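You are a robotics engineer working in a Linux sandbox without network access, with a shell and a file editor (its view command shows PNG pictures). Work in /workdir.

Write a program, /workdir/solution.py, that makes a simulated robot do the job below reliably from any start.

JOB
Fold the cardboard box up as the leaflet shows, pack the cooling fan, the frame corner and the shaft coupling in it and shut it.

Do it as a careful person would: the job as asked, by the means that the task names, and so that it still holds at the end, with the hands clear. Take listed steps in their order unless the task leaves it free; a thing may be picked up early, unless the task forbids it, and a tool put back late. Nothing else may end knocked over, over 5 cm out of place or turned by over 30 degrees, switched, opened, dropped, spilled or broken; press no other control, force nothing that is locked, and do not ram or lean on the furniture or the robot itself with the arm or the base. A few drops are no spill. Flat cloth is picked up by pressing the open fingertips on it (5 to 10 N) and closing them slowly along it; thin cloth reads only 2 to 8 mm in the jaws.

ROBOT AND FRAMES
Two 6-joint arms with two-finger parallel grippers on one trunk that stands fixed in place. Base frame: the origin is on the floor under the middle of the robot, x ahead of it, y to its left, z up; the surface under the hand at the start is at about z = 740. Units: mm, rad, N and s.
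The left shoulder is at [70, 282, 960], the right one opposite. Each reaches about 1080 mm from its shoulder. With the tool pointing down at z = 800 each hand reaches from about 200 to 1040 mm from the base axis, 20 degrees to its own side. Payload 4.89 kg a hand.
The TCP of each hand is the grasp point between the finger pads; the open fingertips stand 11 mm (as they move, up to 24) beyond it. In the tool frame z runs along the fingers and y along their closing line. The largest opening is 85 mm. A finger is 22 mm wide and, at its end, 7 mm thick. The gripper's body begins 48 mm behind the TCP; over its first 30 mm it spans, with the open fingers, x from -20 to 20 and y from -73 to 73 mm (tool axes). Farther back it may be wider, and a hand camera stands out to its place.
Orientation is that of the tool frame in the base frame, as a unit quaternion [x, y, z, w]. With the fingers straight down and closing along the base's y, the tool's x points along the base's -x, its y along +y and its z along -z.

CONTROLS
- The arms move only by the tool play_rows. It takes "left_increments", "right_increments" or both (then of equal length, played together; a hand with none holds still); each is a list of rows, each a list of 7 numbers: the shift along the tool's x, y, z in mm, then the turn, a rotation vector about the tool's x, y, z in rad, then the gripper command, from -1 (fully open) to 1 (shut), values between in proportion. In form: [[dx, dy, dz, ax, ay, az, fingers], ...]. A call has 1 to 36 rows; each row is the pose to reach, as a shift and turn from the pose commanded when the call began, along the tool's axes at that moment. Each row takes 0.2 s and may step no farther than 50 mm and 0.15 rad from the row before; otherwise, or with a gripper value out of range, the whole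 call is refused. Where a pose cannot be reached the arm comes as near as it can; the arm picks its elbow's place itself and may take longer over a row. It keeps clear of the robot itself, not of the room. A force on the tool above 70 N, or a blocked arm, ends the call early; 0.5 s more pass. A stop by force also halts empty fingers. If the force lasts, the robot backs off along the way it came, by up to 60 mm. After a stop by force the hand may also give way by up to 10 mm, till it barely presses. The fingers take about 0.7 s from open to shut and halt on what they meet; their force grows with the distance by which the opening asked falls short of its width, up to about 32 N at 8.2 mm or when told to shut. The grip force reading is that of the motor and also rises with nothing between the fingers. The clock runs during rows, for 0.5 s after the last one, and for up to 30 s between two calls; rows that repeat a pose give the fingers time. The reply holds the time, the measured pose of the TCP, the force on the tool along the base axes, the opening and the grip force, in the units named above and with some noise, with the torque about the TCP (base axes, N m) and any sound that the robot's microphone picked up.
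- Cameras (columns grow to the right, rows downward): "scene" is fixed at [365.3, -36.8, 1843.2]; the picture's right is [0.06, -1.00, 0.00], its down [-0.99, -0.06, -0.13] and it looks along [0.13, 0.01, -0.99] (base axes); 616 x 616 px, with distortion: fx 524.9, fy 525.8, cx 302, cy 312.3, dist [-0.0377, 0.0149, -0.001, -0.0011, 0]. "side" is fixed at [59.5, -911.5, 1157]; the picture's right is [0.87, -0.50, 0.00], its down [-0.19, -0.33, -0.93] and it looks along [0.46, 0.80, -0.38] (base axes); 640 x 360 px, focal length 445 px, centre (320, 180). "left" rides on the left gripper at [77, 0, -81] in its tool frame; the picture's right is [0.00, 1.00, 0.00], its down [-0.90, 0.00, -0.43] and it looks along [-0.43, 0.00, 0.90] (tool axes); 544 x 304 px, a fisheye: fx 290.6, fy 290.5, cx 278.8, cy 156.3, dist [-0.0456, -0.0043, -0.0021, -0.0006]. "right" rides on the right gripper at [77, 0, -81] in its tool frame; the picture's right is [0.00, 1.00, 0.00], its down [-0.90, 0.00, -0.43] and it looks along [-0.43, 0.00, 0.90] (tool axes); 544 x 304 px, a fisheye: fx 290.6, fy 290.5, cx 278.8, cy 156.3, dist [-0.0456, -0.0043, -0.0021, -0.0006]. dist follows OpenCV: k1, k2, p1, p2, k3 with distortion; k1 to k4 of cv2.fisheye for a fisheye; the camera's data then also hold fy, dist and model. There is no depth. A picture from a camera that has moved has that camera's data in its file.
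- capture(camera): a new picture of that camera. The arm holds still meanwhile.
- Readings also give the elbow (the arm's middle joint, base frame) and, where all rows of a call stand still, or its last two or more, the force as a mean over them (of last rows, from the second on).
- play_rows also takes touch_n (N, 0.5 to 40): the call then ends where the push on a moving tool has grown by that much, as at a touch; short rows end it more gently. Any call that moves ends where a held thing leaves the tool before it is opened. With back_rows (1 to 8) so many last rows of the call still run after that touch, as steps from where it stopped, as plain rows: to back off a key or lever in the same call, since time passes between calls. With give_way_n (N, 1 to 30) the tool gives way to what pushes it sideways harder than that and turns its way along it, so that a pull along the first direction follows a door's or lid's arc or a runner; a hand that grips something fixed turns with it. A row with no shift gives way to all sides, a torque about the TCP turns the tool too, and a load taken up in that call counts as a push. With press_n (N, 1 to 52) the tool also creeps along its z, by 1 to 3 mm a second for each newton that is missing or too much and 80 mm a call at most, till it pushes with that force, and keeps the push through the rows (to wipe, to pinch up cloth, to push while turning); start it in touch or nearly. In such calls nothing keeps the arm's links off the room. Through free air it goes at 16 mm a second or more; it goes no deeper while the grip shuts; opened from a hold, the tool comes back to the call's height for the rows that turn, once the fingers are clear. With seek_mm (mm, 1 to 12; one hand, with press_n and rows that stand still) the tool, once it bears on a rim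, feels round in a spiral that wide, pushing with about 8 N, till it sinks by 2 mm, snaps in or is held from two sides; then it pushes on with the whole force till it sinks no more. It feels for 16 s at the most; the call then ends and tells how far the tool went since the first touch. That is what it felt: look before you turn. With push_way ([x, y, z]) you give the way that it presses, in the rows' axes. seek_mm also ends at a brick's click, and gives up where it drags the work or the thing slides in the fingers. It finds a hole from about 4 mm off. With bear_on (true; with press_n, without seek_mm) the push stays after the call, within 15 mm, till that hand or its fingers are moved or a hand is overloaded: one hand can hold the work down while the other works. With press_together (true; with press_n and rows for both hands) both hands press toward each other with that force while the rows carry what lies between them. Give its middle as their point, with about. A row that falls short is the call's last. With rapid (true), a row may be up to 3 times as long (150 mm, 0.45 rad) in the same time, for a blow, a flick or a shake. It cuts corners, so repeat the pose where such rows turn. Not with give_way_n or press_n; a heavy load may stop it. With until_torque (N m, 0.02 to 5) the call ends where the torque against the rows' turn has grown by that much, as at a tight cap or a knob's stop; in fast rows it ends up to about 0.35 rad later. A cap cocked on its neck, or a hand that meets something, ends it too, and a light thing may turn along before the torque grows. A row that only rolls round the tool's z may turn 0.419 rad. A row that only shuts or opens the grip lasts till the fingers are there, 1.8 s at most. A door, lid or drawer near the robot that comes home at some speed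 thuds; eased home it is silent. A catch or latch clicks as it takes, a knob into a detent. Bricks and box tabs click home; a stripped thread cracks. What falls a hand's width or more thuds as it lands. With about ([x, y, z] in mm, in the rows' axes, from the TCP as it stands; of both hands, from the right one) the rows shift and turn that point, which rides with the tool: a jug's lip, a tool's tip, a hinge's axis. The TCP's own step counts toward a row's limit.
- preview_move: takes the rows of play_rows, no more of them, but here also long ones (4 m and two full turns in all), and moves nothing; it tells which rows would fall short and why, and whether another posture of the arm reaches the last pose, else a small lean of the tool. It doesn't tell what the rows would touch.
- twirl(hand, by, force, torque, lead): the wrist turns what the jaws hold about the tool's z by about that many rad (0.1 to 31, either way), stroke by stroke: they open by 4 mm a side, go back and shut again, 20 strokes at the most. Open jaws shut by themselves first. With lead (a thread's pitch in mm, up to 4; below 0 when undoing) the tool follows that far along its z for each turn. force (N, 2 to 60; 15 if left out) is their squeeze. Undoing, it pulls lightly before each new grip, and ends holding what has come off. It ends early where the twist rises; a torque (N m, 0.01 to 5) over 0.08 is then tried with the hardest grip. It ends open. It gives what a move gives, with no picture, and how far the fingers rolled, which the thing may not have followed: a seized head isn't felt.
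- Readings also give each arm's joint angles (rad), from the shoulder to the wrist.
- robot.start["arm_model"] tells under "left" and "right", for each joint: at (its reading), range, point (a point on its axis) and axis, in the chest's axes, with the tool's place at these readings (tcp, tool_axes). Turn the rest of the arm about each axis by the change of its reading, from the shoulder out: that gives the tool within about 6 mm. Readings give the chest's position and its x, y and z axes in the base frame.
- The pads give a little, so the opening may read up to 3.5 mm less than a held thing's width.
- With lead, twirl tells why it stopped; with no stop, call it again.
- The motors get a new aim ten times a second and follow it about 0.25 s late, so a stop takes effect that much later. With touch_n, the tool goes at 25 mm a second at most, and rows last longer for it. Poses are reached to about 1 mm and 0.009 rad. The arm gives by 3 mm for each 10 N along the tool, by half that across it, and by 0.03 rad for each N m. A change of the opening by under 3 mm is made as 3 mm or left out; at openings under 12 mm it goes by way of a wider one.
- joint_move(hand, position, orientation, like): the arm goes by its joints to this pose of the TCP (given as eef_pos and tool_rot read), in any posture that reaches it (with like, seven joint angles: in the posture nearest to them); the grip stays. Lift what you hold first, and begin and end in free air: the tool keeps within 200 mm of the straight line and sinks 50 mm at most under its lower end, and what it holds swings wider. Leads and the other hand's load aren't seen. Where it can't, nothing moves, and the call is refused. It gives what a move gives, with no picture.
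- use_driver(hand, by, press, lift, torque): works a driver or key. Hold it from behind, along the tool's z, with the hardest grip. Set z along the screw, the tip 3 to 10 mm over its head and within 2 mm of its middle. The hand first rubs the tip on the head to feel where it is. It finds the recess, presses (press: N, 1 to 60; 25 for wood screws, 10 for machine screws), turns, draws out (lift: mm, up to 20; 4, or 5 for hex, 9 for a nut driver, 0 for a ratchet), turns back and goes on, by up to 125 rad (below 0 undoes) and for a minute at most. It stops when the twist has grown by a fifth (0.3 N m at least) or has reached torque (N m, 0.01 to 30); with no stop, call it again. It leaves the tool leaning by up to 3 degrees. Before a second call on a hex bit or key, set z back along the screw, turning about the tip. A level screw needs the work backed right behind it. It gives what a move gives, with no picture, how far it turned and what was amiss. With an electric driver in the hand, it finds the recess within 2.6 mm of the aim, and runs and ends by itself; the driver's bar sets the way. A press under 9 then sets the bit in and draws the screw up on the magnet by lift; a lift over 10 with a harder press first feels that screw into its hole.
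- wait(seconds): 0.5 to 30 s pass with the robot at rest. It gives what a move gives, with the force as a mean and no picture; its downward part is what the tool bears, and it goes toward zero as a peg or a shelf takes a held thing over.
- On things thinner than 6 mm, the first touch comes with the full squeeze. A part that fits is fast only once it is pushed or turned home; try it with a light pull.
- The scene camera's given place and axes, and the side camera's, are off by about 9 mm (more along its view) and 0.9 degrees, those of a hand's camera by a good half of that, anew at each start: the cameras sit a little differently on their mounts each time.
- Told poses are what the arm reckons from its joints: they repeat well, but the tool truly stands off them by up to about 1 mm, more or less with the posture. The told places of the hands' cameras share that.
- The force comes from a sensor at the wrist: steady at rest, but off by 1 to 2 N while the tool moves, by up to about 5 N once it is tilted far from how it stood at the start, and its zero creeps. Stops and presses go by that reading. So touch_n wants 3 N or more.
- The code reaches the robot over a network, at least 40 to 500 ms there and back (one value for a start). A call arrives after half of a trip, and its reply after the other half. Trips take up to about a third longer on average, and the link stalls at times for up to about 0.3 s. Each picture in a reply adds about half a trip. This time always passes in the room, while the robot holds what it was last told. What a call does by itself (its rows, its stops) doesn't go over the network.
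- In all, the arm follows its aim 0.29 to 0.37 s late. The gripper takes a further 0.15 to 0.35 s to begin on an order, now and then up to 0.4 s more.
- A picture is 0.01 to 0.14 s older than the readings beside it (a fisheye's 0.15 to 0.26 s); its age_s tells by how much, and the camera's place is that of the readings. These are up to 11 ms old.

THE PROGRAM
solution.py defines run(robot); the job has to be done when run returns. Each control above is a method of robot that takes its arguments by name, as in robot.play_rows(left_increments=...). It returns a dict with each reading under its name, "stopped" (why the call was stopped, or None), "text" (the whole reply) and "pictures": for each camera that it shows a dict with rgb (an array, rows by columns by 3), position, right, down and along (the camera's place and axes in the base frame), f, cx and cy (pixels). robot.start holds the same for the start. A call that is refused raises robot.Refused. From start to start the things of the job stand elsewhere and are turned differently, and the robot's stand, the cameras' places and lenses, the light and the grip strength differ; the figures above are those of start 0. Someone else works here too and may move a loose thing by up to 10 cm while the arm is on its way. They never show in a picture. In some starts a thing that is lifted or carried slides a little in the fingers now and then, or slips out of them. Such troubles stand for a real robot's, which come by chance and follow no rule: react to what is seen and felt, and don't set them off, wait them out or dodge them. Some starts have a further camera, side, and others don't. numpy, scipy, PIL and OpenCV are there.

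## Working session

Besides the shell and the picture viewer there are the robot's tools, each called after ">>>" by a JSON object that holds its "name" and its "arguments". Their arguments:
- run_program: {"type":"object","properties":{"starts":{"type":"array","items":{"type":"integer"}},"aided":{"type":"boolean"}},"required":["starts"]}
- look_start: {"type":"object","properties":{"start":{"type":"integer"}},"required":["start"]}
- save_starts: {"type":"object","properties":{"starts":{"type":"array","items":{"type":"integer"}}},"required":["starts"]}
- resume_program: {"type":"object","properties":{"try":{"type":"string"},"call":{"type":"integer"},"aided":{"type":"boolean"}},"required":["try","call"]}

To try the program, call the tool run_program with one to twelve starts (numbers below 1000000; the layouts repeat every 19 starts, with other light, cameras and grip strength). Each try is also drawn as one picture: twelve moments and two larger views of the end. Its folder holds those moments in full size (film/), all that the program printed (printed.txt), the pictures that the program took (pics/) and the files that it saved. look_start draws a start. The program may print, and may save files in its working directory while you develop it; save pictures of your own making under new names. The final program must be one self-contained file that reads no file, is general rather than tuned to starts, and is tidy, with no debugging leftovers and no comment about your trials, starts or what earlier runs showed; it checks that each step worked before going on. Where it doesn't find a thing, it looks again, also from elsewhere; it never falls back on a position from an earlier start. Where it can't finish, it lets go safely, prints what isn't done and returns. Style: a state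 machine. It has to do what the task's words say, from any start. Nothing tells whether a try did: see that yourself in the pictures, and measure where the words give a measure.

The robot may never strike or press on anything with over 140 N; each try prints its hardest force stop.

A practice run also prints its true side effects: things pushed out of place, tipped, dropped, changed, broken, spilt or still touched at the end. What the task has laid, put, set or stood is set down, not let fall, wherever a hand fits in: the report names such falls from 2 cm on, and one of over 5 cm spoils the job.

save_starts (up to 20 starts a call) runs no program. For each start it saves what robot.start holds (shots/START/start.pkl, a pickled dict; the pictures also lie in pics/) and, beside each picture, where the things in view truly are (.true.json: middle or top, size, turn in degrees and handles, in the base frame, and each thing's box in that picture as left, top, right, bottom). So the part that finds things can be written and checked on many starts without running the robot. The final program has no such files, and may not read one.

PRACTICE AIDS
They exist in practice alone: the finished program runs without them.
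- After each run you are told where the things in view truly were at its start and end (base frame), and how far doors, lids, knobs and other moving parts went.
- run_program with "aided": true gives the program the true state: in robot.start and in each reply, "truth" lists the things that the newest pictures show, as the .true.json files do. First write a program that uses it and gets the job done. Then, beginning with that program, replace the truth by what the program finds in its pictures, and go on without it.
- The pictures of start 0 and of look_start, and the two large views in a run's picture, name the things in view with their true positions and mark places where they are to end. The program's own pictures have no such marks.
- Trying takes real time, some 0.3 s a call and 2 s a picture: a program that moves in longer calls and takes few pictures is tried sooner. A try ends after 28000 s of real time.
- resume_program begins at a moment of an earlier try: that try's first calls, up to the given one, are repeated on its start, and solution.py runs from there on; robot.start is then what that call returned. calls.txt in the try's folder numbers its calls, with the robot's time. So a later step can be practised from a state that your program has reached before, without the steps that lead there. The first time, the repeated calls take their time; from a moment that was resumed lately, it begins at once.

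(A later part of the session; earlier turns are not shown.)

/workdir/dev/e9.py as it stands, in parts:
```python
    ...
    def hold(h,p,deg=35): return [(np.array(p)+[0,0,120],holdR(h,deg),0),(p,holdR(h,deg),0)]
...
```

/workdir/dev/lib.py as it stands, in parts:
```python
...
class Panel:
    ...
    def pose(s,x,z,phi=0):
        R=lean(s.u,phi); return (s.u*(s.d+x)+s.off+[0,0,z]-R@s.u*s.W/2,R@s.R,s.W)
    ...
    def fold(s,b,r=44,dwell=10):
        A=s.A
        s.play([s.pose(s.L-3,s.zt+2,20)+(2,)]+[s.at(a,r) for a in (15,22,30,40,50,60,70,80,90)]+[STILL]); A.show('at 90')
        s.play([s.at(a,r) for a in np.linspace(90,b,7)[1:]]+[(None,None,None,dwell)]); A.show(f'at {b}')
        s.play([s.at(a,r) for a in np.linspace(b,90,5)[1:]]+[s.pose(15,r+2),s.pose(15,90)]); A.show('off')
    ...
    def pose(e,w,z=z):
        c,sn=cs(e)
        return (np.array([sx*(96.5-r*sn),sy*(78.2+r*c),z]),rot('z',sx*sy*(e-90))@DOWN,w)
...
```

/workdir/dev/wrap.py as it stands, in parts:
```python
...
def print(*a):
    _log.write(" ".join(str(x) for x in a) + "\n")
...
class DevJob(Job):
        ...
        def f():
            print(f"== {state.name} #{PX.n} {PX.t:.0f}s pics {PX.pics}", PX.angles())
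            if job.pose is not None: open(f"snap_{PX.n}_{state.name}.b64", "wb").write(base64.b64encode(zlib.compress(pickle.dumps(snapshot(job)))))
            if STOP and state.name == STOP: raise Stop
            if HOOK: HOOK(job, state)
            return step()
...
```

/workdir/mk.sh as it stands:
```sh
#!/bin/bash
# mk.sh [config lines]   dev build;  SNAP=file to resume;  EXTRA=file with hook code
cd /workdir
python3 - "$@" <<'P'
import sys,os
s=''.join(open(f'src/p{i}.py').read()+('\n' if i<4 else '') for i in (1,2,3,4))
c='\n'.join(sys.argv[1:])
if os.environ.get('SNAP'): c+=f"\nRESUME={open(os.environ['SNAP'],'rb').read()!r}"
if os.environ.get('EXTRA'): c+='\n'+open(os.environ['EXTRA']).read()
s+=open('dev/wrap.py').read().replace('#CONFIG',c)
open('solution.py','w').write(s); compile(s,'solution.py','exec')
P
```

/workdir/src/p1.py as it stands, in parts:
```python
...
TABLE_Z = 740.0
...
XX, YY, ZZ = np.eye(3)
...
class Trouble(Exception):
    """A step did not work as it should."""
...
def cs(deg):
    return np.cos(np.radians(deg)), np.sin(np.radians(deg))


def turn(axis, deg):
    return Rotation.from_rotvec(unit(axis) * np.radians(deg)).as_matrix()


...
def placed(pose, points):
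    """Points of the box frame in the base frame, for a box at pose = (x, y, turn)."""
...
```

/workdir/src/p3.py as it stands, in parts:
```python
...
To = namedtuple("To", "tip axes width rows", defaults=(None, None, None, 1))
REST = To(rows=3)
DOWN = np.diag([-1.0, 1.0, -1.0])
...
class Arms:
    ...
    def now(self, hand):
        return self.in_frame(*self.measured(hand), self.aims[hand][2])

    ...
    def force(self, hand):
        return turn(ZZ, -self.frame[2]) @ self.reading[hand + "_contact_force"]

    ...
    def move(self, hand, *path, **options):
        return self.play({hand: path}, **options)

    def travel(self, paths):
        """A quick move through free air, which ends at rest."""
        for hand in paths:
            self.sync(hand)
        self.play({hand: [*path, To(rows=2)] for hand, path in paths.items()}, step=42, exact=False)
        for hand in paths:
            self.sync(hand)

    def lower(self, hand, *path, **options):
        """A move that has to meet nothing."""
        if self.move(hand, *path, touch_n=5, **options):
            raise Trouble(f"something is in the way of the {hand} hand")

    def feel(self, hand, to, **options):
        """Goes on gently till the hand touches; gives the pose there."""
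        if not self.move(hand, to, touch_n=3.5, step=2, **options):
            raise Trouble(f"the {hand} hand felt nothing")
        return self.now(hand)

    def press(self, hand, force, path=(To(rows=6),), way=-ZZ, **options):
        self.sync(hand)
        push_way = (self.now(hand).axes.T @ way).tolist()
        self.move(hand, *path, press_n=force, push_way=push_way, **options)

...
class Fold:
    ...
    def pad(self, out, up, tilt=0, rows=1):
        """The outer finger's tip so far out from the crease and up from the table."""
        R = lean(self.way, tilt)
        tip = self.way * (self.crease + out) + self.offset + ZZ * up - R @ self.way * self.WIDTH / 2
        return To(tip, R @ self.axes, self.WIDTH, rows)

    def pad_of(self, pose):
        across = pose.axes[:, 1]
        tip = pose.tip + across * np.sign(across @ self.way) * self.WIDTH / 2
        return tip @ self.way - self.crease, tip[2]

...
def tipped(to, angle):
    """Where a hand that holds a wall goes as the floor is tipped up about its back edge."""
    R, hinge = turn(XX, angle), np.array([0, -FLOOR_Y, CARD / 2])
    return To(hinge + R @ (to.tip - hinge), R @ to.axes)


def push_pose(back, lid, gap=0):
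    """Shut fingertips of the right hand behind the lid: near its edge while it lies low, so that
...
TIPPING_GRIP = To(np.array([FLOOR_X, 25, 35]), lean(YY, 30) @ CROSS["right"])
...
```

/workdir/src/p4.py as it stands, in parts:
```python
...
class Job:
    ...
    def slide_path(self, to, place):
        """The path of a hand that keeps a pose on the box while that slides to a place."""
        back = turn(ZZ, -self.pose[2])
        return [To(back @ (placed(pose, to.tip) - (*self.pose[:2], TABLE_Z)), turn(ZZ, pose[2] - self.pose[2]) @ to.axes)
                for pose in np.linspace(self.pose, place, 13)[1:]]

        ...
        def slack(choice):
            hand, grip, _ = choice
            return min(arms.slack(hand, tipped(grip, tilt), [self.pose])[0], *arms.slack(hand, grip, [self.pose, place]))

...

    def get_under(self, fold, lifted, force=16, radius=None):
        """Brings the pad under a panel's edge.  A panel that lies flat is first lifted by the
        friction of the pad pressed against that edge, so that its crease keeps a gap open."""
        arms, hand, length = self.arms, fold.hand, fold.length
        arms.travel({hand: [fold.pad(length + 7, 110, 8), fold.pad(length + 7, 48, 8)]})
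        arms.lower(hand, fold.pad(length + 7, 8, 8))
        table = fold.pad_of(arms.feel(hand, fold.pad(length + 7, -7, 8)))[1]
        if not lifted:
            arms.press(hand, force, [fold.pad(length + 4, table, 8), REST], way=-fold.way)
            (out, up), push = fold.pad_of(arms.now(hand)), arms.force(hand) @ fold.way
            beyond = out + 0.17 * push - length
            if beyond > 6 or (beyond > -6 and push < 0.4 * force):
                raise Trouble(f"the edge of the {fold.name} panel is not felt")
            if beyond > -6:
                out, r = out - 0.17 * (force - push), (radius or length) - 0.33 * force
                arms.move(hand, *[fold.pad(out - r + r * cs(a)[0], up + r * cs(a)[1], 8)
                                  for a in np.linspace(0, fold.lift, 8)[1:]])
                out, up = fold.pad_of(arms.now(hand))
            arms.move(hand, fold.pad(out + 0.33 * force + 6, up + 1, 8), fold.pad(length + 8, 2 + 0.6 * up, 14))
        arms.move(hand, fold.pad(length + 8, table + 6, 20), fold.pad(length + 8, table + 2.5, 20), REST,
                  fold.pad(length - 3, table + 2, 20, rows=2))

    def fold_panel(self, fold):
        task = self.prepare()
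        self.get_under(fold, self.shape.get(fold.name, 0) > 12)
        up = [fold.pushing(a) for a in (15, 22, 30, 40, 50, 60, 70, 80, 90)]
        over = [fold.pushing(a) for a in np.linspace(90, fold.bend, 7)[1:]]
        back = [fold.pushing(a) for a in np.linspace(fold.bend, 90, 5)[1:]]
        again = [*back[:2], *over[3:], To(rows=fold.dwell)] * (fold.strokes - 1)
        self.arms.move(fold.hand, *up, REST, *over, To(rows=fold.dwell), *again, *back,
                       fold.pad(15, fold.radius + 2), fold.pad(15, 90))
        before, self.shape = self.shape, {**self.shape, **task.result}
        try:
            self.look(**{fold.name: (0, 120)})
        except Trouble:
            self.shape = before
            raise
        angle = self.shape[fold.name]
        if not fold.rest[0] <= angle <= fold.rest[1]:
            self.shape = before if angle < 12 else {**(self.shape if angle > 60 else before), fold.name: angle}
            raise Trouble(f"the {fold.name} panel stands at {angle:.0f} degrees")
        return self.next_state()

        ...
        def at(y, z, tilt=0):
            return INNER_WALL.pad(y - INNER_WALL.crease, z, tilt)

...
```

```bash
cd /workdir; for d in runs/053_start* runs/048_start*; do echo -n "$(basename $d): "; python3 - $d <<'P'
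import sys,re
L=open(sys.argv[1]+'/log.txt').read().split('\n')
st=None;out=[]
for i,l in enumerate(L):
    if l.startswith('== '): st=l.split()[1]
    if st in('FAR_SIDE','NEAR_SIDE','FRONT_WALL','FAR_WING','FLAP','NEAR_WING') and 'touch' in l and ' w3' in l:
        m=re.search(r'\[(.*?)\] F\[(.*?)\]',L[i+1]); m0=re.search(r'\[(.*?)\] F\[(.*?)\]',l)
        if m:
            p=[float(x) for x in m[1].split()];f=[float(x) for x in m[2].split()];p0=[float(x) for x in m0[1].split()]
            k=1 if st in('FRONT_WALL','FLAP') else 0
            out.append(f"{st[:1]+st.split('_')[-1][:2]} {abs(p[k]-p0[k]):.0f}mm {abs(f[k]):.0f}N")
print(' | '.join(out))
P
done 2>&1 | head -30; grep -n "NEAR_SIDE" -A12 runs/056_start100/log.txt | cut -c1-200 | head -30
```

```text
053_start12: FSI 9mm 16N | NSI 9mm 12N | FWA 10mm 8N | FWI 9mm 13N | FFL 10mm 15N | NWI 9mm 14N
053_start16: FSI 9mm 14N | NSI 10mm 14N | FWA 13mm 9N | FWI 10mm 15N | FFL 7mm 17N | NWI 14mm 4N
053_start20: FSI 9mm 14N | NSI 12mm 13N | FWA 10mm 15N | FFL 10mm 17N
053_start23: FSI 10mm 16N | NSI 9mm 13N | FWA 12mm 12N | FWI 9mm 15N | FFL 10mm 17N | NWI 9mm 14N
053_start26: FSI 9mm 16N | NSI 8mm 13N | FWA 13mm 11N | FWI 9mm 17N | FFL 8mm 12N | NWI 9mm 14N
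053_start32: FSI 10mm 12N | NSI 10mm 13N | FWA 12mm 14N | FWI 10mm 15N | FFL 9mm 15N | NWI 9mm 15N
053_start41: FSI 9mm 14N | NSI 11mm 11N | FWA 10mm 12N | FWI 10mm 15N | FFL 11mm 18N | NWI 10mm 16N
053_start57: FSI 8mm 15N | NSI 13mm 13N | FWA 11mm 12N | FWI 8mm 16N
053_start63: FSI 10mm 11N | NSI 9mm 13N | FWA 11mm 11N | FWI 10mm 13N | FFL 10mm 13N | NWI 9mm 12N
053_start8: FSI 10mm 15N | NSI 11mm 13N | FWA 12mm 11N | FWI 10mm 15N | FFL 10mm 17N | NWI 9mm 13N
048_start1: FSI 9mm 14N | NSI 10mm 12N | FWA 13mm 10N | FWI 9mm 14N | FFL 10mm 16N | NWI 9mm 12N
048_start12: FSI 9mm 14N | NSI 9mm 14N | FWA 10mm 8N | FWA 11mm 2N | FWA 11mm 2N | FWA 11mm 3N | FWA 10mm 2N
048_start13: FSI 8mm 14N | NSI 14mm 14N | FWA 11mm 11N | FWI 9mm 15N | FFL 9mm 18N | NWI 11mm 14N
048_start14: FSI 9mm 14N | NSI 10mm 12N | FWA 12mm 8N | FWI 9mm 15N | FFL 8mm 14N | NWI 10mm 12N
048_start15: FSI 10mm 16N | NSI 9mm 13N | FWA 12mm 16N | FWI 10mm 17N | FFL 9mm 16N | NWI 8mm 13N
048_start16: FSI 9mm 15N | NSI 13mm 4N | NSI 9mm 13N | FWA 12mm 6N | FWA 12mm 4N | FWA 13mm 4N | FWA 13mm 3N | FWA 14mm 5N
048_start17: FSI 11mm 12N | NSI 10mm 10N | FWA 11mm 12N | FWI 11mm 15N | FFL 11mm 15N | NWI 8mm 11N
048_start18: FSI 9mm 14N | NSI 11mm 13N | FWA 11mm 9N | FWI 9mm 15N | FFL 9mm 14N | NWI 9mm 16N
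048_start2: FSI 9mm 12N | NSI 12mm 12N | FWA 12mm 11N | FWI 8mm 11N | FFL 10mm 16N | NWI 10mm 16N
048_start4: FSI 10mm 14N | NSI 11mm 11N | FWA 11mm 15N | FWI 8mm 13N | FFL 11mm 18N | NWI 9mm 17N
048_start5: FSI 11mm 15N | NSI 10mm 13N | FWA 11mm 14N | FWI 10mm 17N | FFL 9mm 17N | NWI 8mm 11N
048_start8: FSI 11mm 14N | NSI 10mm 11N | FWA 11mm 9N | FWA 11mm 1N | FWA 12mm 3N | FWA 11mm 1N | FWA 12mm 1N
6:== NEAR_SIDE #28 56s pics 9 
7-  #36 72s fit l q0.93 [93.] [ 473.3 -186.5   -6.5] moved [-0.8  0.4  0.1]    0.0s
8-  #46 100s fit l q0.84 [84.] [ 474.2 -186.7   -6.5] moved [ 0.9 -0.1 -0. ]    0.1s
9:NEAR_SIDE: the near side panel stands at 0 degrees
10-  #51 109s fit l+r q0.97 [94. 99.] [ 474.3 -186.8   -6.5] moved [ 0.1 -0.2  0.1]    0.1s
11:== NEAR_SIDE #51 109s pics 13 
12-  #57 120s fit l q0.92 [92.] [ 474.3 -186.8   -6.5] moved [-0.  0. -0.]    0.0s
13-  #68 150s fit l q0.85 [85.] [ 476.5 -187.4   -7. ] moved [ 2.1 -0.6 -0.5]    0.1s
14-== BACK_EARS #68 150s pics 15 
15-  #76 167s fit r q0.93 [93.] [ 476.4 -187.    -7. ] moved [-0.1  0.4 -0. ]    0.1s
16-  #90 221s fit r q0.92 [92.] [ 476.8 -187.7   -6.8] moved [ 0.4 -0.7  0.2]    0.1s
17-== FRONT_EARS #90 221s pics 17 
18-  #98 238s fit l q0.91 [91.] [ 476.3 -186.9   -6.7] moved [-0.5  0.8  0.1]    0.1s
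19-  #112 291s fit l q0.90 [90.] [ 477.1 -187.4   -6.7] moved [ 0.8 -0.5 -0. ]    0.1s
20-== FRONT_WALL #112 291s pics 19 
21-  #115 294s fit l q0.90 [90.] [ 477.2 -187.4   -6.7] moved [ 0.1 -0.  -0. ]    0.1s
22-  #125 318s fit l q0.90 [90.] [ 477.3 -187.8   -6.6] moved [ 0.1 -0.4  0.1]    0.1s
23-== INNER_WALL #125 318s pics 21 
--
77:== end #319 753s pics 60 {'NEAR_SIDE0': 1, 'NEAR_WING0': 1}
```

```bash
cd /workdir; for s in 104 107 109; do echo "#### $s"; sed -n '/^== PACK/,/^== SHUT/p' runs/056_start$s/log.txt | cut -c1-170; done
```

```text
#### 104
== PACK #236 564s pics 45 
  sight frame corner left 0.63 [472.7 314.6] -42 
  sight shaft coupling left 0.32 [400.7 362.6] 0 
  sight cooling fan left 0.81 [541.7 266.6] -27 
  sight cooling fan left 0.94 [541.7 266.6] -27 
    #247 586s L [48.7 -4.3 82. ] F[1.  0.  0.9] w29 stopped in row 12 (left hand): the held thing left the tool   
PACK: stopped in row 12 (left hand): the held thing left the tool; the commanded pose is now the measured one
  #252 592s fit l+r q0.72 [71. 72.] [438.6  64.9  -0. ] moved [ 0.1 -1.1  0.1]    0.2s
  #252 592s fit l+r q0.70 [70. 70.] [438.7  65.   -0. ] moved [ 0.1 -4.9  3. ]    0.2s
== PACK #252 592s pics 49 
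== PACK #254 595s pics 50 
  sight shaft coupling left 0.34 [400.7 362.6] 0 
  sight frame corner left 0.62 [472.7 314.6] -42 
  sight frame corner left 0.60 [472.7 314.6] -45 
  #266 618s fit r q0.80 [80.] [437.   65.7   0.4] moved [-1.7  0.8  0.5]    0.2s
== PACK #272 630s pics 54 
  sight shaft coupling left 0.41 [400.7 362.6] 0 
  sight shaft coupling left 0.84 [402.2 362.6] 0 
  #284 652s fit r q0.74 [74.] [437.3  66.    0.4] moved [ 0.3  0.4 -0. ]    0.2s
  #284 652s fit r q0.74 [74.] [437.3  66.    0.4] moved [-3.7 -7.6  3. ]    0.2s
== SHUT #290 664s pics 58 
#### 107
== PACK #205 560s pics 36 
  sight frame corner left 0.65 [375.6 299.4] 12 
  sight shaft coupling left 0.55 [398.1 215.4] 0 
  sight cooling fan left 0.85 [354.6 380.4] 21 
  sight cooling fan left 0.94 [354.6 380.4] 21 
  #217 588s fit r q0.82 [82.] [527.  -36.5 -11.4] moved [ 1.8  0.2 -0.9]  {'flap': 47}  0.2s
== PACK #223 603s pics 40 
  sight shaft coupling left 0.61 [398.1 215.4] 0 
  sight frame corner left 0.67 [377.1 299.4] 9 
  sight frame corner left 0.65 [375.6 299.4] 9 
PACK: the frame corner is not in the left hand
  #236 631s fit l+r q0.78 [81. 76.] [525.4 -36.9 -10.6] moved [-1.7 -0.4  0.8]    0.2s
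== PACK #236 631s pics 44 
  sight shaft coupling left 0.57 [398.1 215.4] 0 
  sight frame corner left 0.59 [372.6 374.4] 15 
  sight frame corner left 0.65 [372.6 374.4] 12 
  #250 661s fit r q0.72 [72.] [527.2 -36.4 -11.4] moved [ 1.8  0.5 -0.8]    0.2s
  #250 661s fit r q0.71 [71.] [527.2 -36.4 -11.4] moved [ 9.9 -3.5 -0.8]    0.2s
== PACK #256 675s pics 49 
  sight shaft coupling left 0.55 [398.1 215.4] 0 
  sight shaft coupling left 0.85 [398.1 215.4] 0 
  #268 700s fit r q0.78 [78.] [524.  -36.8 -10.2] moved [-3.2 -0.4  1.2]    0.1s
== SHUT #274 714s pics 53 
#### 109
== PACK #207 505s pics 36 
  sight frame corner left 0.64 [475.5 315.5] 39 
  sight shaft coupling left 0.75 [534.  378.5] 0 
  sight cooling fan left 0.85 [414. 257.] -39 
  sight cooling fan left 0.99 [415.5 257. ] -39 
  #219 529s fit r q0.83 [83.] [535.7 -36.9 -10.8] moved [ 1.2 -0.4 -0.5]  {'far wing': 94}  0.2s
== PACK #225 541s pics 40 
  sight shaft coupling left 0.73 [534. 377.] 0 
  sight frame corner left 0.65 [475.5 315.5] 33 
  sight frame corner left 0.62 [474. 314.] 30 
  #237 564s fit r q0.75 [75.] [535.8 -37.8 -10.8] moved [ 0.1 -0.9 -0. ]    0.1s
  #237 564s fit r q0.73 [73.] [534.7 -37.8 -10.4] moved [ 2.9 -4.9  0.4]    0.1s
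== PACK #243 577s pics 44 
  sight shaft coupling left 0.75 [534.  378.5] 0 
  sight shaft coupling left 0.83 [535.5 378.5] 0 
PACK: the shaft coupling is not in the left hand
  #256 600s fit l+r q0.78 [80. 76.] [534.9 -36.4 -10.4] moved [-1.   1.4  0.4]    0.2s
== PACK #256 600s pics 48 
  sight shaft coupling left 0.52 [478.5 321.5] 0 
  sight shaft coupling left 0.86 [480.  321.5] 0 
  #270 626s fit r q0.74 [74.] [533.4 -37.  -10. ] moved [-1.5 -0.6  0.4]    0.2s
  #270 626s fit r q0.76 [76.] [533.5 -36.8 -10. ] moved [-5.4 -4.4  3.3]    0.2s
== SHUT #276 638s pics 53 
```

```bash
cd /workdir; python3 - <<'P'
s=open('src/p4.py').read()
old=s[s.index("    def get_under(self"):s.index("    def fold_panel(self")]
new='''    def press_edge(self, fold, table, force):
        """Presses the pad against a flat panel's edge.  Tells whether the edge stands up to the push;
        if not, it has given way by rising."""
        arms, path = self.arms, [fold.pad(fold.length + 4, table, 8), REST]
        for _ in range(4):
            arms.press(fold.hand, force, path, way=-fold.way)
            push, path = arms.force(fold.hand) @ fold.way, [To(rows=2)]
            beyond = fold.pad_of(arms.now(fold.hand))[0] + 0.17 * push - fold.length
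            if beyond <= -6 or (beyond < 6 and push > 0.5 * force):
                return beyond > -6
        raise Trouble(f"the edge of the {fold.name} panel is not felt")

    def get_under(self, fold, lifted, force=16, radius=None):
        """Brings the pad under a panel's edge.  A panel that lies flat is first lifted by the
        friction of the pad pressed against that edge, so that its crease keeps a gap open."""
        arms, hand, length = self.arms, fold.hand, fold.length
        arms.travel({hand: [fold.pad(length + 7, 110, 8), fold.pad(length + 7, 48, 8)]})
        arms.lower(hand, fold.pad(length + 7, 8, 8))
        table = fold.pad_of(arms.feel(hand, fold.pad(length + 7, -7, 8)))[1]
        if not lifted:
            if self.press_edge(fold, table, force):
                (out, up), push = fold.pad_of(arms.now(hand)), arms.force(hand) @ fold.way
                out, r = out - 0.17 * (force - push), (radius or length) - 0.33 * force
                arms.move(hand, *[fold.pad(out - r + r * cs(a)[0], up + r * cs(a)[1], 8)
                                  for a in np.linspace(0, fold.lift, 8)[1:]])
            out, up = fold.pad_of(arms.now(hand))
            arms.move(hand, fold.pad(out + 0.33 * force + 6, up + 1, 8), fold.pad(length + 8, 2 + 0.6 * up, 14))
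        arms.move(hand, fold.pad(length + 8, table + 6, 20), fold.pad(length + 8, table + 2.5, 20), REST,
                  fold.pad(length - 3, table + 2, 20, rows=2))

'''
s=s.replace(old,new)
open('src/p4.py','w').write(s)
P
cat src/p1.py src/p2.py src/p3.py src/p4.py | awk 'length>120{print NR": "$0}'
SNAP=runs/056_start102/snap_114_FRONT_WALL.b64 ./mk.sh "VERBOSE=2" "STOP='INNER_WALL'" "Job.ATTEMPTS=3"
```

```text
879: TIPPING_POSES = {"left": [To(np.array([30, 370, 235]), DOWN)], "right": [tipped(TIPPING_GRIP, a) for a in (0, 30, 60, 90)]}
1047:             paths[hand] = [To(width=opening), REST, To(back, rows=4), To((*back[:2], max(back[2], 130 + 110 * behind_lid)))]
1174:             path = [To(tip + hold.at(tip[2] + rise).tip - hold.at(tip[2]).tip, rows=2) for rise in (12, 26, 40, 55, 70, 115)]
1226:         return [To(back @ (placed(pose, to.tip) - (*self.pose[:2], TABLE_Z)), turn(ZZ, pose[2] - self.pose[2]) @ to.axes)
1256:             return min(arms.slack(hand, tipped(grip, tilt), [self.pose])[0], *arms.slack(hand, grip, [self.pose, place]))
1593:         arms.move("right", *[push_pose(back + k * (90 - back), max(lid, 15 * k)) for k in (0.1, 0.25, 0.4, 0.55, 0.75, 1)],
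```

>>> {"name": "resume_program", "arguments": {"try": "056_start102", "call": 114, "aided": true}}

```text
start 102: the program ran to its end; ended at 335 s after 17 calls; force stops 0; side effects: spares is still touched; picture: runs/058_start102/film.png
truly, at the start (base frame, mm): cardboard box middle [423.0, -250.0, 741.0], turned 155.0 degrees; cooling fan middle [356.0, 69.0, 758.0], turned 140.0 degrees; cardboard box inside top [423.0, -251.0, 743.0], turned 155.0 degrees; frame corner middle [417.0, 128.0, 762.0], turned 126.0 degrees; shaft coupling middle [478.0, 187.0, 763.0], turned 134.0 degrees; cardboard box leaflet middle [743.0, -226.0, 873.0], turned -88.0 degrees; cardboard box left front ear middle [581.0, -205.0, 741.0], turned to -0.0 degrees (shut 90.0, open 0.0); cardboard box left side middle [536.0, -302.0, 741.0], turned to 0.0 degrees (shut 90.0, open 0.0); spares board middle [417.0, 128.0, 744.0], turned 134.0 degrees; cardboard box left back ear middle [490.0, -400.0, 741.0], turned to 0.0 degrees (shut 90.0, open 0.0); cardboard box front wall middle [470.0, -151.0, 741.0], turned to -0.0 degrees (shut 90.0, open 0.0); cardboard box wall top middle [483.0, -123.0, 741.0], turned to -0.0 degrees (shut 90.0, open 0.0); cardboard box inner wall middle [496.0, -95.0, 741.0], turned to -0.0 degrees (shut 90.0, open 0.0); trial print middle [930.0, 250.0, 785.0], turned -76.0 degrees; printed cone middle [910.0, 330.0, 775.0], turned -90.0 degrees; cardboard box back wall middle [377.0, -349.0, 741.0], turned to -0.0 degrees (shut 90.0, open 0.0)
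truly, at the end (base frame, mm): cardboard box middle [464.0, -202.0, 741.0], turned 170.0 degrees; cooling fan middle [356.0, 69.0, 758.0], turned 140.0 degrees; cardboard box inside top [464.0, -204.0, 743.0], turned 170.0 degrees; frame corner middle [417.0, 128.0, 762.0], turned 126.0 degrees; shaft coupling middle [478.0, 187.0, 763.0], turned 134.0 degrees; cardboard box back wall middle [445.0, -310.0, 741.0], turned to 0.3 degrees (shut 90.0, open 0.0); cardboard box left back ear middle [517.0, -294.0, 770.0], turned to 84.8 degrees (shut 90.0, open 0.0); cardboard box right back ear middle [382.0, -270.0, 770.0], turned to 84.9 degrees (shut 90.0, open 0.0); cardboard box left side middle [560.0, -219.0, 769.0], turned to 87.7 degrees (shut 90.0, open 0.0); cardboard box right side middle [368.0, -185.0, 769.0], turned to 86.9 degrees (shut 90.0, open 0.0); cardboard box lid middle [427.0, -412.0, 742.0], turned to -0.3 degrees (shut 90.0, open 0.0); cardboard box left front ear middle [546.0, -135.0, 770.0], turned to 84.9 degrees (shut 90.0, open 0.0); cardboard box right front ear middle [411.0, -111.0, 771.0], turned to 84.9 degrees (shut 90.0, open 0.0); cardboard box front wall middle [482.0, -102.0, 761.0], turned to 44.8 degrees (shut 90.0, open 0.0); cardboard box inner wall middle [487.0, -75.0, 813.0], turned to 5.8 degrees (shut 90.0, open 0.0); cardboard box wall top middle [486.0, -82.0, 784.0], turned to 25.7 degrees (shut 90.0, open 0.0)
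truly, parts that move: cardboard box left front ear turns from 90 (shut) to 0 (open) degrees: -0 at the start, -0 to 84.9 on the way, 84.9 at the end; cardboard box left side turns from 90 (shut) to 0 (open) degrees: 0 at the start, 0 to 88.8 on the way, 87.7 at the end; cardboard box left back ear turns from 90 (shut) to 0 (open) degrees: 0 at the start, 0 to 84.8 on the way, 84.8 at the end; cardboard box front wall turns from 90 (shut) to 0 (open) degrees: -0 at the start, -0 to 44.8 on the way, 44.8 at the end; cardboard box wall top turns from 90 (shut) to 0 (open) degrees: -0 at the start, -0 to 31.2 on the way, 25.7 at the end; cardboard box inner wall turns from 90 (shut) to 0 (open) degrees: -0 at the start, -0 to 18.1 on the way, 5.8 at the end; cardboard box back wall turns from 90 (shut) to 0 (open) degrees: -0 at the start, -0 to 0.3 on the way, 0.3 at the end; cardboard box right back ear turns from 90 (shut) to 0 (open) degrees: 84.9 at the start, 84.9 to 84.9 on the way, 84.9 at the end
```

```bash
cd /workdir; cut -c1-220 runs/058_start102/log.txt
```

```text
== FRONT_WALL #0 300s pics 0 N.front ear=85 N.back ear=85 F.front ear=85 N.side=88 F.back ear=85
    #2 303s R [ -0.1 -44.8  72.1] F[ 0.4 -0.  -0.1] w0  F.side=89  
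    #3 306s R [ -0.2 -45.2  15.7] F[0.8 0.1 0. ] w0    
    #4 308s R [ -0.3 -45.    5.4] F[ 1.1 -0.2  0.8] w0 stopped in row 7 (right hand): touch   
    #5 310s R [ -0.2 -45.2   4. ] F[-6.4  2.  39.6] w0    
  #6 310s fit l q0.79 [79.] [ 463.9 -200.5  -10.2] moved [-0.1  0.7  0. ] err [-0.1  0.5 -0.2]   0.1s
    #7 313s L [ -0.6 190.9  49.9] F[0.2 1.3 0.4] w30    
    #8 316s L [  0.1 191.1  10.5] F[0.3 0.8 0.2] w30    
    #9 318s L [ -0.2 191.    2.8] F[ 0.7  1.2 -0.2] w30 stopped in row 6 (left hand): touch   
    #10 319s L [  0.6 180.6   2.9] F[0.7 2.3 1.9] w30    
    #11 320s L [  0.9 179.1   2.7] F[-0.3  8.1  1.2] w32    
    #12 323s L [  0.6 157.3  50.3] F[1.  8.5 2.8] w32  front=2 rim=31 inner=18  
    #13 324s L [ -0.1 189.3  34.9] F[0.5 1.1 0. ] w30  front=0 rim=9 inner=3  
    #14 326s L [ -0.1 179.2   7.7] F[ 0.4  2.4 -0.1] w30    
    #15 333s L [ -0.  108.  170.9] F[ 0.5  0.5 -0.2] w30  front=45 rim=26 inner=6  
    #16 335s L [-40.2 120.4 234.3] F[ 0.6  0.4 -0.1] w85    
  #17 335s fit l q0.81 [81.] [ 465.6 -200.9  -10.3] moved [ 1.7 -0.3 -0.1] err [ 1.6  1.1 -0.3]   0.1s
== INNER_WALL #17 335s pics 2 
== end #17 335s pics 2 {}
```

```bash
cd /workdir; python3 - <<'P'
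def sub(f,a,b):
    s=open(f).read(); assert s.count(a)==1,(f,a); open(f,'w').write(s.replace(a,b))
sub('src/p3.py','''TIPPING_POSES = {"left": [To(np.array([30, 370, 235]), DOWN)], "right": [tipped(TIPPING_GRIP, a) for a in (0, 30, 60, 90)]}''',
'''TIPPING_POSES = {"left": [To(np.array([30, 370, 235]), DOWN)],
                 "right": [tipped(TIPPING_GRIP, a) for a in (0, 30, 60, 90)]}''')
sub('src/p4.py','''            paths[hand] = [To(width=opening), REST, To(back, rows=4), To((*back[:2], max(back[2], 130 + 110 * behind_lid)))]''',
'''            clear = (*back[:2], max(back[2], 240 if behind_lid else 130))
            paths[hand] = [To(width=opening), REST, To(back, rows=4), To(clear)]''')
sub('src/p4.py','''            path = [To(tip + hold.at(tip[2] + rise).tip - hold.at(tip[2]).tip, rows=2) for rise in (12, 26, 40, 55, 70, 115)]
''','''            offset = tip - hold.at(tip[2]).tip
            path = [To(hold.at(tip[2] + rise).tip + offset, rows=2) for rise in (12, 26, 40, 55, 70, 115)]
''')
sub('src/p4.py','''        back = turn(ZZ, -self.pose[2])
        return [To(back @ (placed(pose, to.tip) - (*self.pose[:2], TABLE_Z)), turn(ZZ, pose[2] - self.pose[2]) @ to.axes)
''','''        back, origin = turn(ZZ, -self.pose[2]), (*self.pose[:2], TABLE_Z)
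        return [To(back @ (placed(pose, to.tip) - origin), back @ turn(ZZ, pose[2]) @ to.axes)
''')
sub('src/p4.py','''            return min(arms.slack(hand, tipped(grip, tilt), [self.pose])[0], *arms.slack(hand, grip, [self.pose, place]))
''','''            return min(*arms.slack(hand, tipped(grip, tilt), [self.pose]), *arms.slack(hand, grip, [self.pose, place]))
''')
sub('src/p4.py','''        arms.move("right", *[push_pose(back + k * (90 - back), max(lid, 15 * k)) for k in (0.1, 0.25, 0.4, 0.55, 0.75, 1)],
                  push_pose(90, max(lid, 28)), push_pose(90, max(lid, 40)), REST,
''','''        upright = [push_pose(back + k * (90 - back), max(lid, 15 * k)) for k in (0.1, 0.25, 0.4, 0.55, 0.75, 1)]
        arms.move("right", *upright, push_pose(90, max(lid, 28)), push_pose(90, max(lid, 40)), REST,
''')
P
cat src/p1.py src/p2.py src/p3.py src/p4.py | awk 'length>120{print NR": "$0}'; ./mk.sh "VERBOSE=2"
```

```text
(no output)
```

>>> {"name": "run_program", "arguments": {"starts": [110,111,112,113,114,115,116,117,118,121]}}

```text
start 110: the program ran to its end; ended at 657 s after 278 calls; force stops 0; side effects: none; picture: runs/059_start110/film.png
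truly, at the start (base frame, mm): cardboard box middle [428.0, -38.0, 741.0], turned -178.0 degrees; cooling fan middle [650.0, 244.0, 758.0], turned -102.0 degrees; cardboard box inside top [428.0, -40.0, 743.0], turned -178.0 degrees; frame corner middle [569.0, 271.0, 762.0], turned -116.0 degrees; shaft coupling middle [488.0, 298.0, 763.0], turned -108.0 degrees; cardboard box left back ear middle [555.0, -142.0, 741.0], turned to 0.0 degrees (shut 90.0, open 0.0); cardboard box leaflet middle [836.0, -138.0, 873.0], turned -105.0 degrees; cardboard box left side middle [552.0, -34.0, 741.0], turned to 0.0 degrees (shut 90.0, open 0.0); cardboard box left lid wing middle [548.0, -251.0, 741.0], turned to 0.0 degrees (shut 90.0, open 0.0); cardboard box back wall middle [431.0, -148.0, 741.0], turned to -0.0 degrees (shut 90.0, open 0.0); cardboard box left front ear middle [549.0, 73.0, 741.0], turned to -0.0 degrees (shut 90.0, open 0.0); cardboard box lid middle [435.0, -251.0, 741.0], turned to 0.0 degrees (shut 90.0, open 0.0); spares board middle [569.0, 271.0, 744.0], turned -108.0 degrees; cardboard box front wall middle [425.0, 71.0, 741.0], turned to -0.0 degrees (shut 90.0, open 0.0); cardboard box lid flap middle [438.0, -351.0, 741.0], turned to 0.0 degrees (shut 90.0, open 0.0); cardboard box wall top middle [424.0, 102.0, 741.0], turned to -0.0 degrees (shut 90.0, open 0.0)
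truly, at the end (base frame, mm): cardboard box middle [537.0, -39.0, 741.0], turned 170.0 degrees; cooling fan middle [585.0, -52.0, 753.0], turned -100.0 degrees; cardboard box inside top [536.0, -40.0, 743.0], turned 170.0 degrees; frame corner middle [528.0, -61.0, 757.0], turned -101.0 degrees; shaft coupling middle [483.0, -36.0, 758.0], turned -118.0 degrees; cardboard box wall top middle [550.0, 39.0, 797.0], turned to 87.8 degrees (shut 90.0, open 0.0); cardboard box lid middle [535.0, -46.0, 797.0], turned to 91.7 degrees (shut 90.0, open 0.0); cardboard box lid flap middle [548.0, 30.0, 775.0], turned to 88.0 degrees (shut 90.0, open 0.0); cardboard box right front ear middle [483.0, 50.0, 769.0], turned to 89.6 degrees (shut 90.0, open 0.0); cardboard box inner wall middle [549.0, 35.0, 770.0], turned to 91.5 degrees (shut 90.0, open 0.0); cardboard box front wall middle [550.0, 42.0, 769.0], turned to 89.5 degrees (shut 90.0, open 0.0); cardboard box right lid wing middle [446.0, -27.0, 776.0], turned to 92.4 degrees (shut 90.0, open 0.0); cardboard box right side middle [441.0, -22.0, 769.0], turned to 89.3 degrees (shut 90.0, open 0.0); cardboard box left front ear middle [616.0, 27.0, 769.0], turned to 89.6 degrees (shut 90.0, open 0.0); cardboard box left lid wing middle [626.0, -58.0, 776.0], turned to 92.8 degrees (shut 90.0, open 0.0); cardboard box left side middle [632.0, -55.0, 769.0], turned to 89.6 degrees (shut 90.0, open 0.0)
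truly, parts that move: cardboard box left back ear turns from 90 (shut) to 0 (open) degrees: 0 at the start, -57.1 to 157 on the way, 89.5 at the end; cardboard box left side turns from 90 (shut) to 0 (open) degrees: 0 at the start, 0 to 152.6 on the way, 89.6 at the end; cardboard box left lid wing turns from 90 (shut) to 0 (open) degrees: 0 at the start, 0 to 93.8 on the way, 92.8 at the end; cardboard box back wall turns from 90 (shut) to 0 (open) degrees: -0 at the start, -0.3 to 90.4 on the way, 87.7 at the end; cardboard box left front ear turns from 90 (shut) to 0 (open) degrees: -0 at the start, -57.2 to 157.4 on the way, 89.6 at the end; cardboard box lid turns from 90 (shut) to 0 (open) degrees: 0 at the start, -1.3 to 91.7 on the way, 91.7 at the end; cardboard box front wall turns from 90 (shut) to 0 (open) degrees: -0 at the start, -0 to 90.5 on the way, 89.5 at the end; cardboard box lid flap turns from 90 (shut) to 0 (open) degrees: 0 at the start, 0 to 104.4 on the way, 88 at the end

start 111: the program ran to its end; ended at 678 s after 302 calls; force stops 0; side effects: none; picture: runs/059_start111/film.png
truly, at the start (base frame, mm): cardboard box middle [405.0, -161.0, 741.0], turned 164.0 degrees; cooling fan middle [355.0, 280.0, 758.0], turned -19.0 degrees; cardboard box inside top [404.0, -163.0, 743.0], turned 164.0 degrees; frame corner middle [319.0, 203.0, 762.0], turned -33.0 degrees; shaft coupling middle [284.0, 126.0, 763.0], turned -25.0 degrees; cardboard box leaflet middle [707.0, -95.0, 873.0], turned -83.0 degrees; cardboard box left side middle [524.0, -196.0, 741.0], turned to 0.0 degrees (shut 90.0, open 0.0); cardboard box left back ear middle [494.0, -299.0, 741.0], turned to 0.0 degrees (shut 90.0, open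 0.0); cardboard box left front ear middle [554.0, -93.0, 741.0], turned to -0.0 degrees (shut 90.0, open 0.0); cardboard box left lid wing middle [453.0, -401.0, 741.0], turned to 0.0 degrees (shut 90.0, open 0.0); printed cone middle [910.0, 430.0, 775.0], turned -90.0 degrees; trial print middle [930.0, 350.0, 785.0], turned -76.0 degrees; cardboard box back wall middle [374.0, -266.0, 741.0], turned to -0.0 degrees (shut 90.0, open 0.0); cardboard box front wall middle [435.0, -56.0, 741.0], turned to -0.0 degrees (shut 90.0, open 0.0); teal filament reel middle [880.0, 595.0, 773.0], turned -70.0 degrees; cardboard box lid middle [345.0, -366.0, 741.0], turned to 0.0 degrees (shut 90.0, open 0.0)
truly, at the end (base frame, mm): cardboard box middle [462.0, 40.0, 741.0], turned 180.0 degrees; cooling fan middle [515.0, 36.0, 753.0], turned -93.0 degrees; cardboard box inside top [462.0, 38.0, 743.0], turned 180.0 degrees; frame corner middle [459.0, 14.0, 757.0], turned -91.0 degrees; shaft coupling middle [409.0, 33.0, 758.0], turned -25.0 degrees; cardboard box wall top middle [462.0, 118.0, 797.0], turned to 86.0 degrees (shut 90.0, open 0.0); cardboard box lid middle [462.0, 33.0, 798.0], turned to 91.1 degrees (shut 90.0, open 0.0); cardboard box lid flap middle [462.0, 110.0, 777.0], turned to 88.5 degrees (shut 90.0, open 0.0); cardboard box right front ear middle [395.0, 118.0, 769.0], turned to 89.6 degrees (shut 90.0, open 0.0); cardboard box inner wall middle [462.0, 114.0, 770.0], turned to 93.2 degrees (shut 90.0, open 0.0); cardboard box front wall middle [462.0, 122.0, 769.0], turned to 89.5 degrees (shut 90.0, open 0.0); cardboard box right lid wing middle [371.0, 37.0, 777.0], turned to 92.5 degrees (shut 90.0, open 0.0); cardboard box right side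 middle [365.0, 40.0, 769.0], turned to 89.4 degrees (shut 90.0, open 0.0); cardboard box left front ear middle [529.0, 118.0, 769.0], turned to 89.6 degrees (shut 90.0, open 0.0); cardboard box left lid wing middle [553.0, 36.0, 777.0], turned to 93.0 degrees (shut 90.0, open 0.0); cardboard box left side middle [558.0, 39.0, 769.0], turned to 89.8 degrees (shut 90.0, open 0.0)
truly, parts that move: cardboard box left side turns from 90 (shut) to 0 (open) degrees: 0 at the start, 0 to 154.4 on the way, 89.8 at the end; cardboard box left back ear turns from 90 (shut) to 0 (open) degrees: 0 at the start, -61.8 to 157 on the way, 89.5 at the end; cardboard box left front ear turns from 90 (shut) to 0 (open) degrees: -0 at the start, -61.8 to 157 on the way, 89.6 at the end; cardboard box left lid wing turns from 90 (shut) to 0 (open) degrees: 0 at the start, 0 to 93.9 on the way, 93 at the end; cardboard box back wall turns from 90 (shut) to 0 (open) degrees: -0 at the start, -0 to 90.5 on the way, 87.6 at the end; cardboard box front wall turns from 90 (shut) to 0 (open) degrees: -0 at the start, -0 to 90.5 on the way, 89.5 at the end; cardboard box lid turns from 90 (shut) to 0 (open) degrees: 0 at the start, -1.2 to 91.1 on the way, 91.1 at the end; cardboard box wall top turns from 90 (shut) to 0 (open) degrees: -0 at the start, -0 to 98.1 on the way, 86 at the end

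start 112: the program ran to its end; ended at 695 s after 291 calls; force stops 0; side effects: none; picture: runs/059_start112/film.png
truly, at the start (base frame, mm): cardboard box middle [534.0, -306.0, 741.0], turned 177.0 degrees; cooling fan middle [503.0, 206.0, 758.0], turned 71.0 degrees; cardboard box inside top [534.0, -307.0, 743.0], turned 177.0 degrees; frame corner middle [580.0, 171.0, 762.0], turned 57.0 degrees; shaft coupling middle [657.0, 135.0, 763.0], turned 65.0 degrees; cardboard box back wall middle [529.0, -415.0, 741.0], turned to -0.0 degrees (shut 90.0, open 0.0); cardboard box left side middle [658.0, -311.0, 741.0], turned to 0.0 degrees (shut 90.0, open 0.0); cardboard box left back ear middle [653.0, -419.0, 741.0], turned to 0.0 degrees (shut 90.0, open 0.0); spares board middle [580.0, 171.0, 744.0], turned 65.0 degrees; cardboard box front wall middle [539.0, -196.0, 741.0], turned to -0.0 degrees (shut 90.0, open 0.0); cardboard box right side middle [410.0, -300.0, 741.0], turned to 0.0 degrees (shut 90.0, open 0.0); cardboard box right back ear middle [405.0, -407.0, 741.0], turned to 0.0 degrees (shut 90.0, open 0.0); cardboard box wall top middle [541.0, -166.0, 741.0], turned to -0.0 degrees (shut 90.0, open 0.0); cardboard box left front ear middle [663.0, -204.0, 741.0], turned to -0.0 degrees (shut 90.0, open 0.0); cardboard box lid middle [524.0, -519.0, 741.0], turned to 0.0 degrees (shut 90.0, open 0.0); cardboard box right front ear middle [415.0, -193.0, 741.0], turned to -0.0 degrees (shut 90.0, open 0.0)
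truly, at the end (base frame, mm): cardboard box middle [566.0, -247.0, 741.0], turned 178.0 degrees; cooling fan middle [617.0, -254.0, 753.0], turned 88.0 degrees; cardboard box inside top [566.0, -249.0, 743.0], turned 178.0 degrees; frame corner middle [567.0, -232.0, 757.0], turned 87.0 degrees; shaft coupling middle [513.0, -249.0, 758.0], turned 63.0 degrees; cardboard box wall top middle [569.0, -169.0, 797.0], turned to 87.4 degrees (shut 90.0, open 0.0); cardboard box lid middle [566.0, -254.0, 797.0], turned to 91.9 degrees (shut 90.0, open 0.0); cardboard box lid flap middle [569.0, -177.0, 774.0], turned to 87.8 degrees (shut 90.0, open 0.0); cardboard box right front ear middle [502.0, -167.0, 769.0], turned to 89.6 degrees (shut 90.0, open 0.0); cardboard box inner wall middle [569.0, -172.0, 770.0], turned to 91.8 degrees (shut 90.0, open 0.0); cardboard box front wall middle [569.0, -165.0, 769.0], turned to 89.5 degrees (shut 90.0, open 0.0); cardboard box right lid wing middle [475.0, -248.0, 776.0], turned to 92.5 degrees (shut 90.0, open 0.0); cardboard box right side middle [470.0, -244.0, 769.0], turned to 89.5 degrees (shut 90.0, open 0.0); cardboard box left front ear middle [636.0, -171.0, 769.0], turned to 89.6 degrees (shut 90.0, open 0.0); cardboard box left lid wing middle [657.0, -254.0, 776.0], turned to 93.0 degrees (shut 90.0, open 0.0); cardboard box left side middle [663.0, -250.0, 769.0], turned to 89.9 degrees (shut 90.0, open 0.0)
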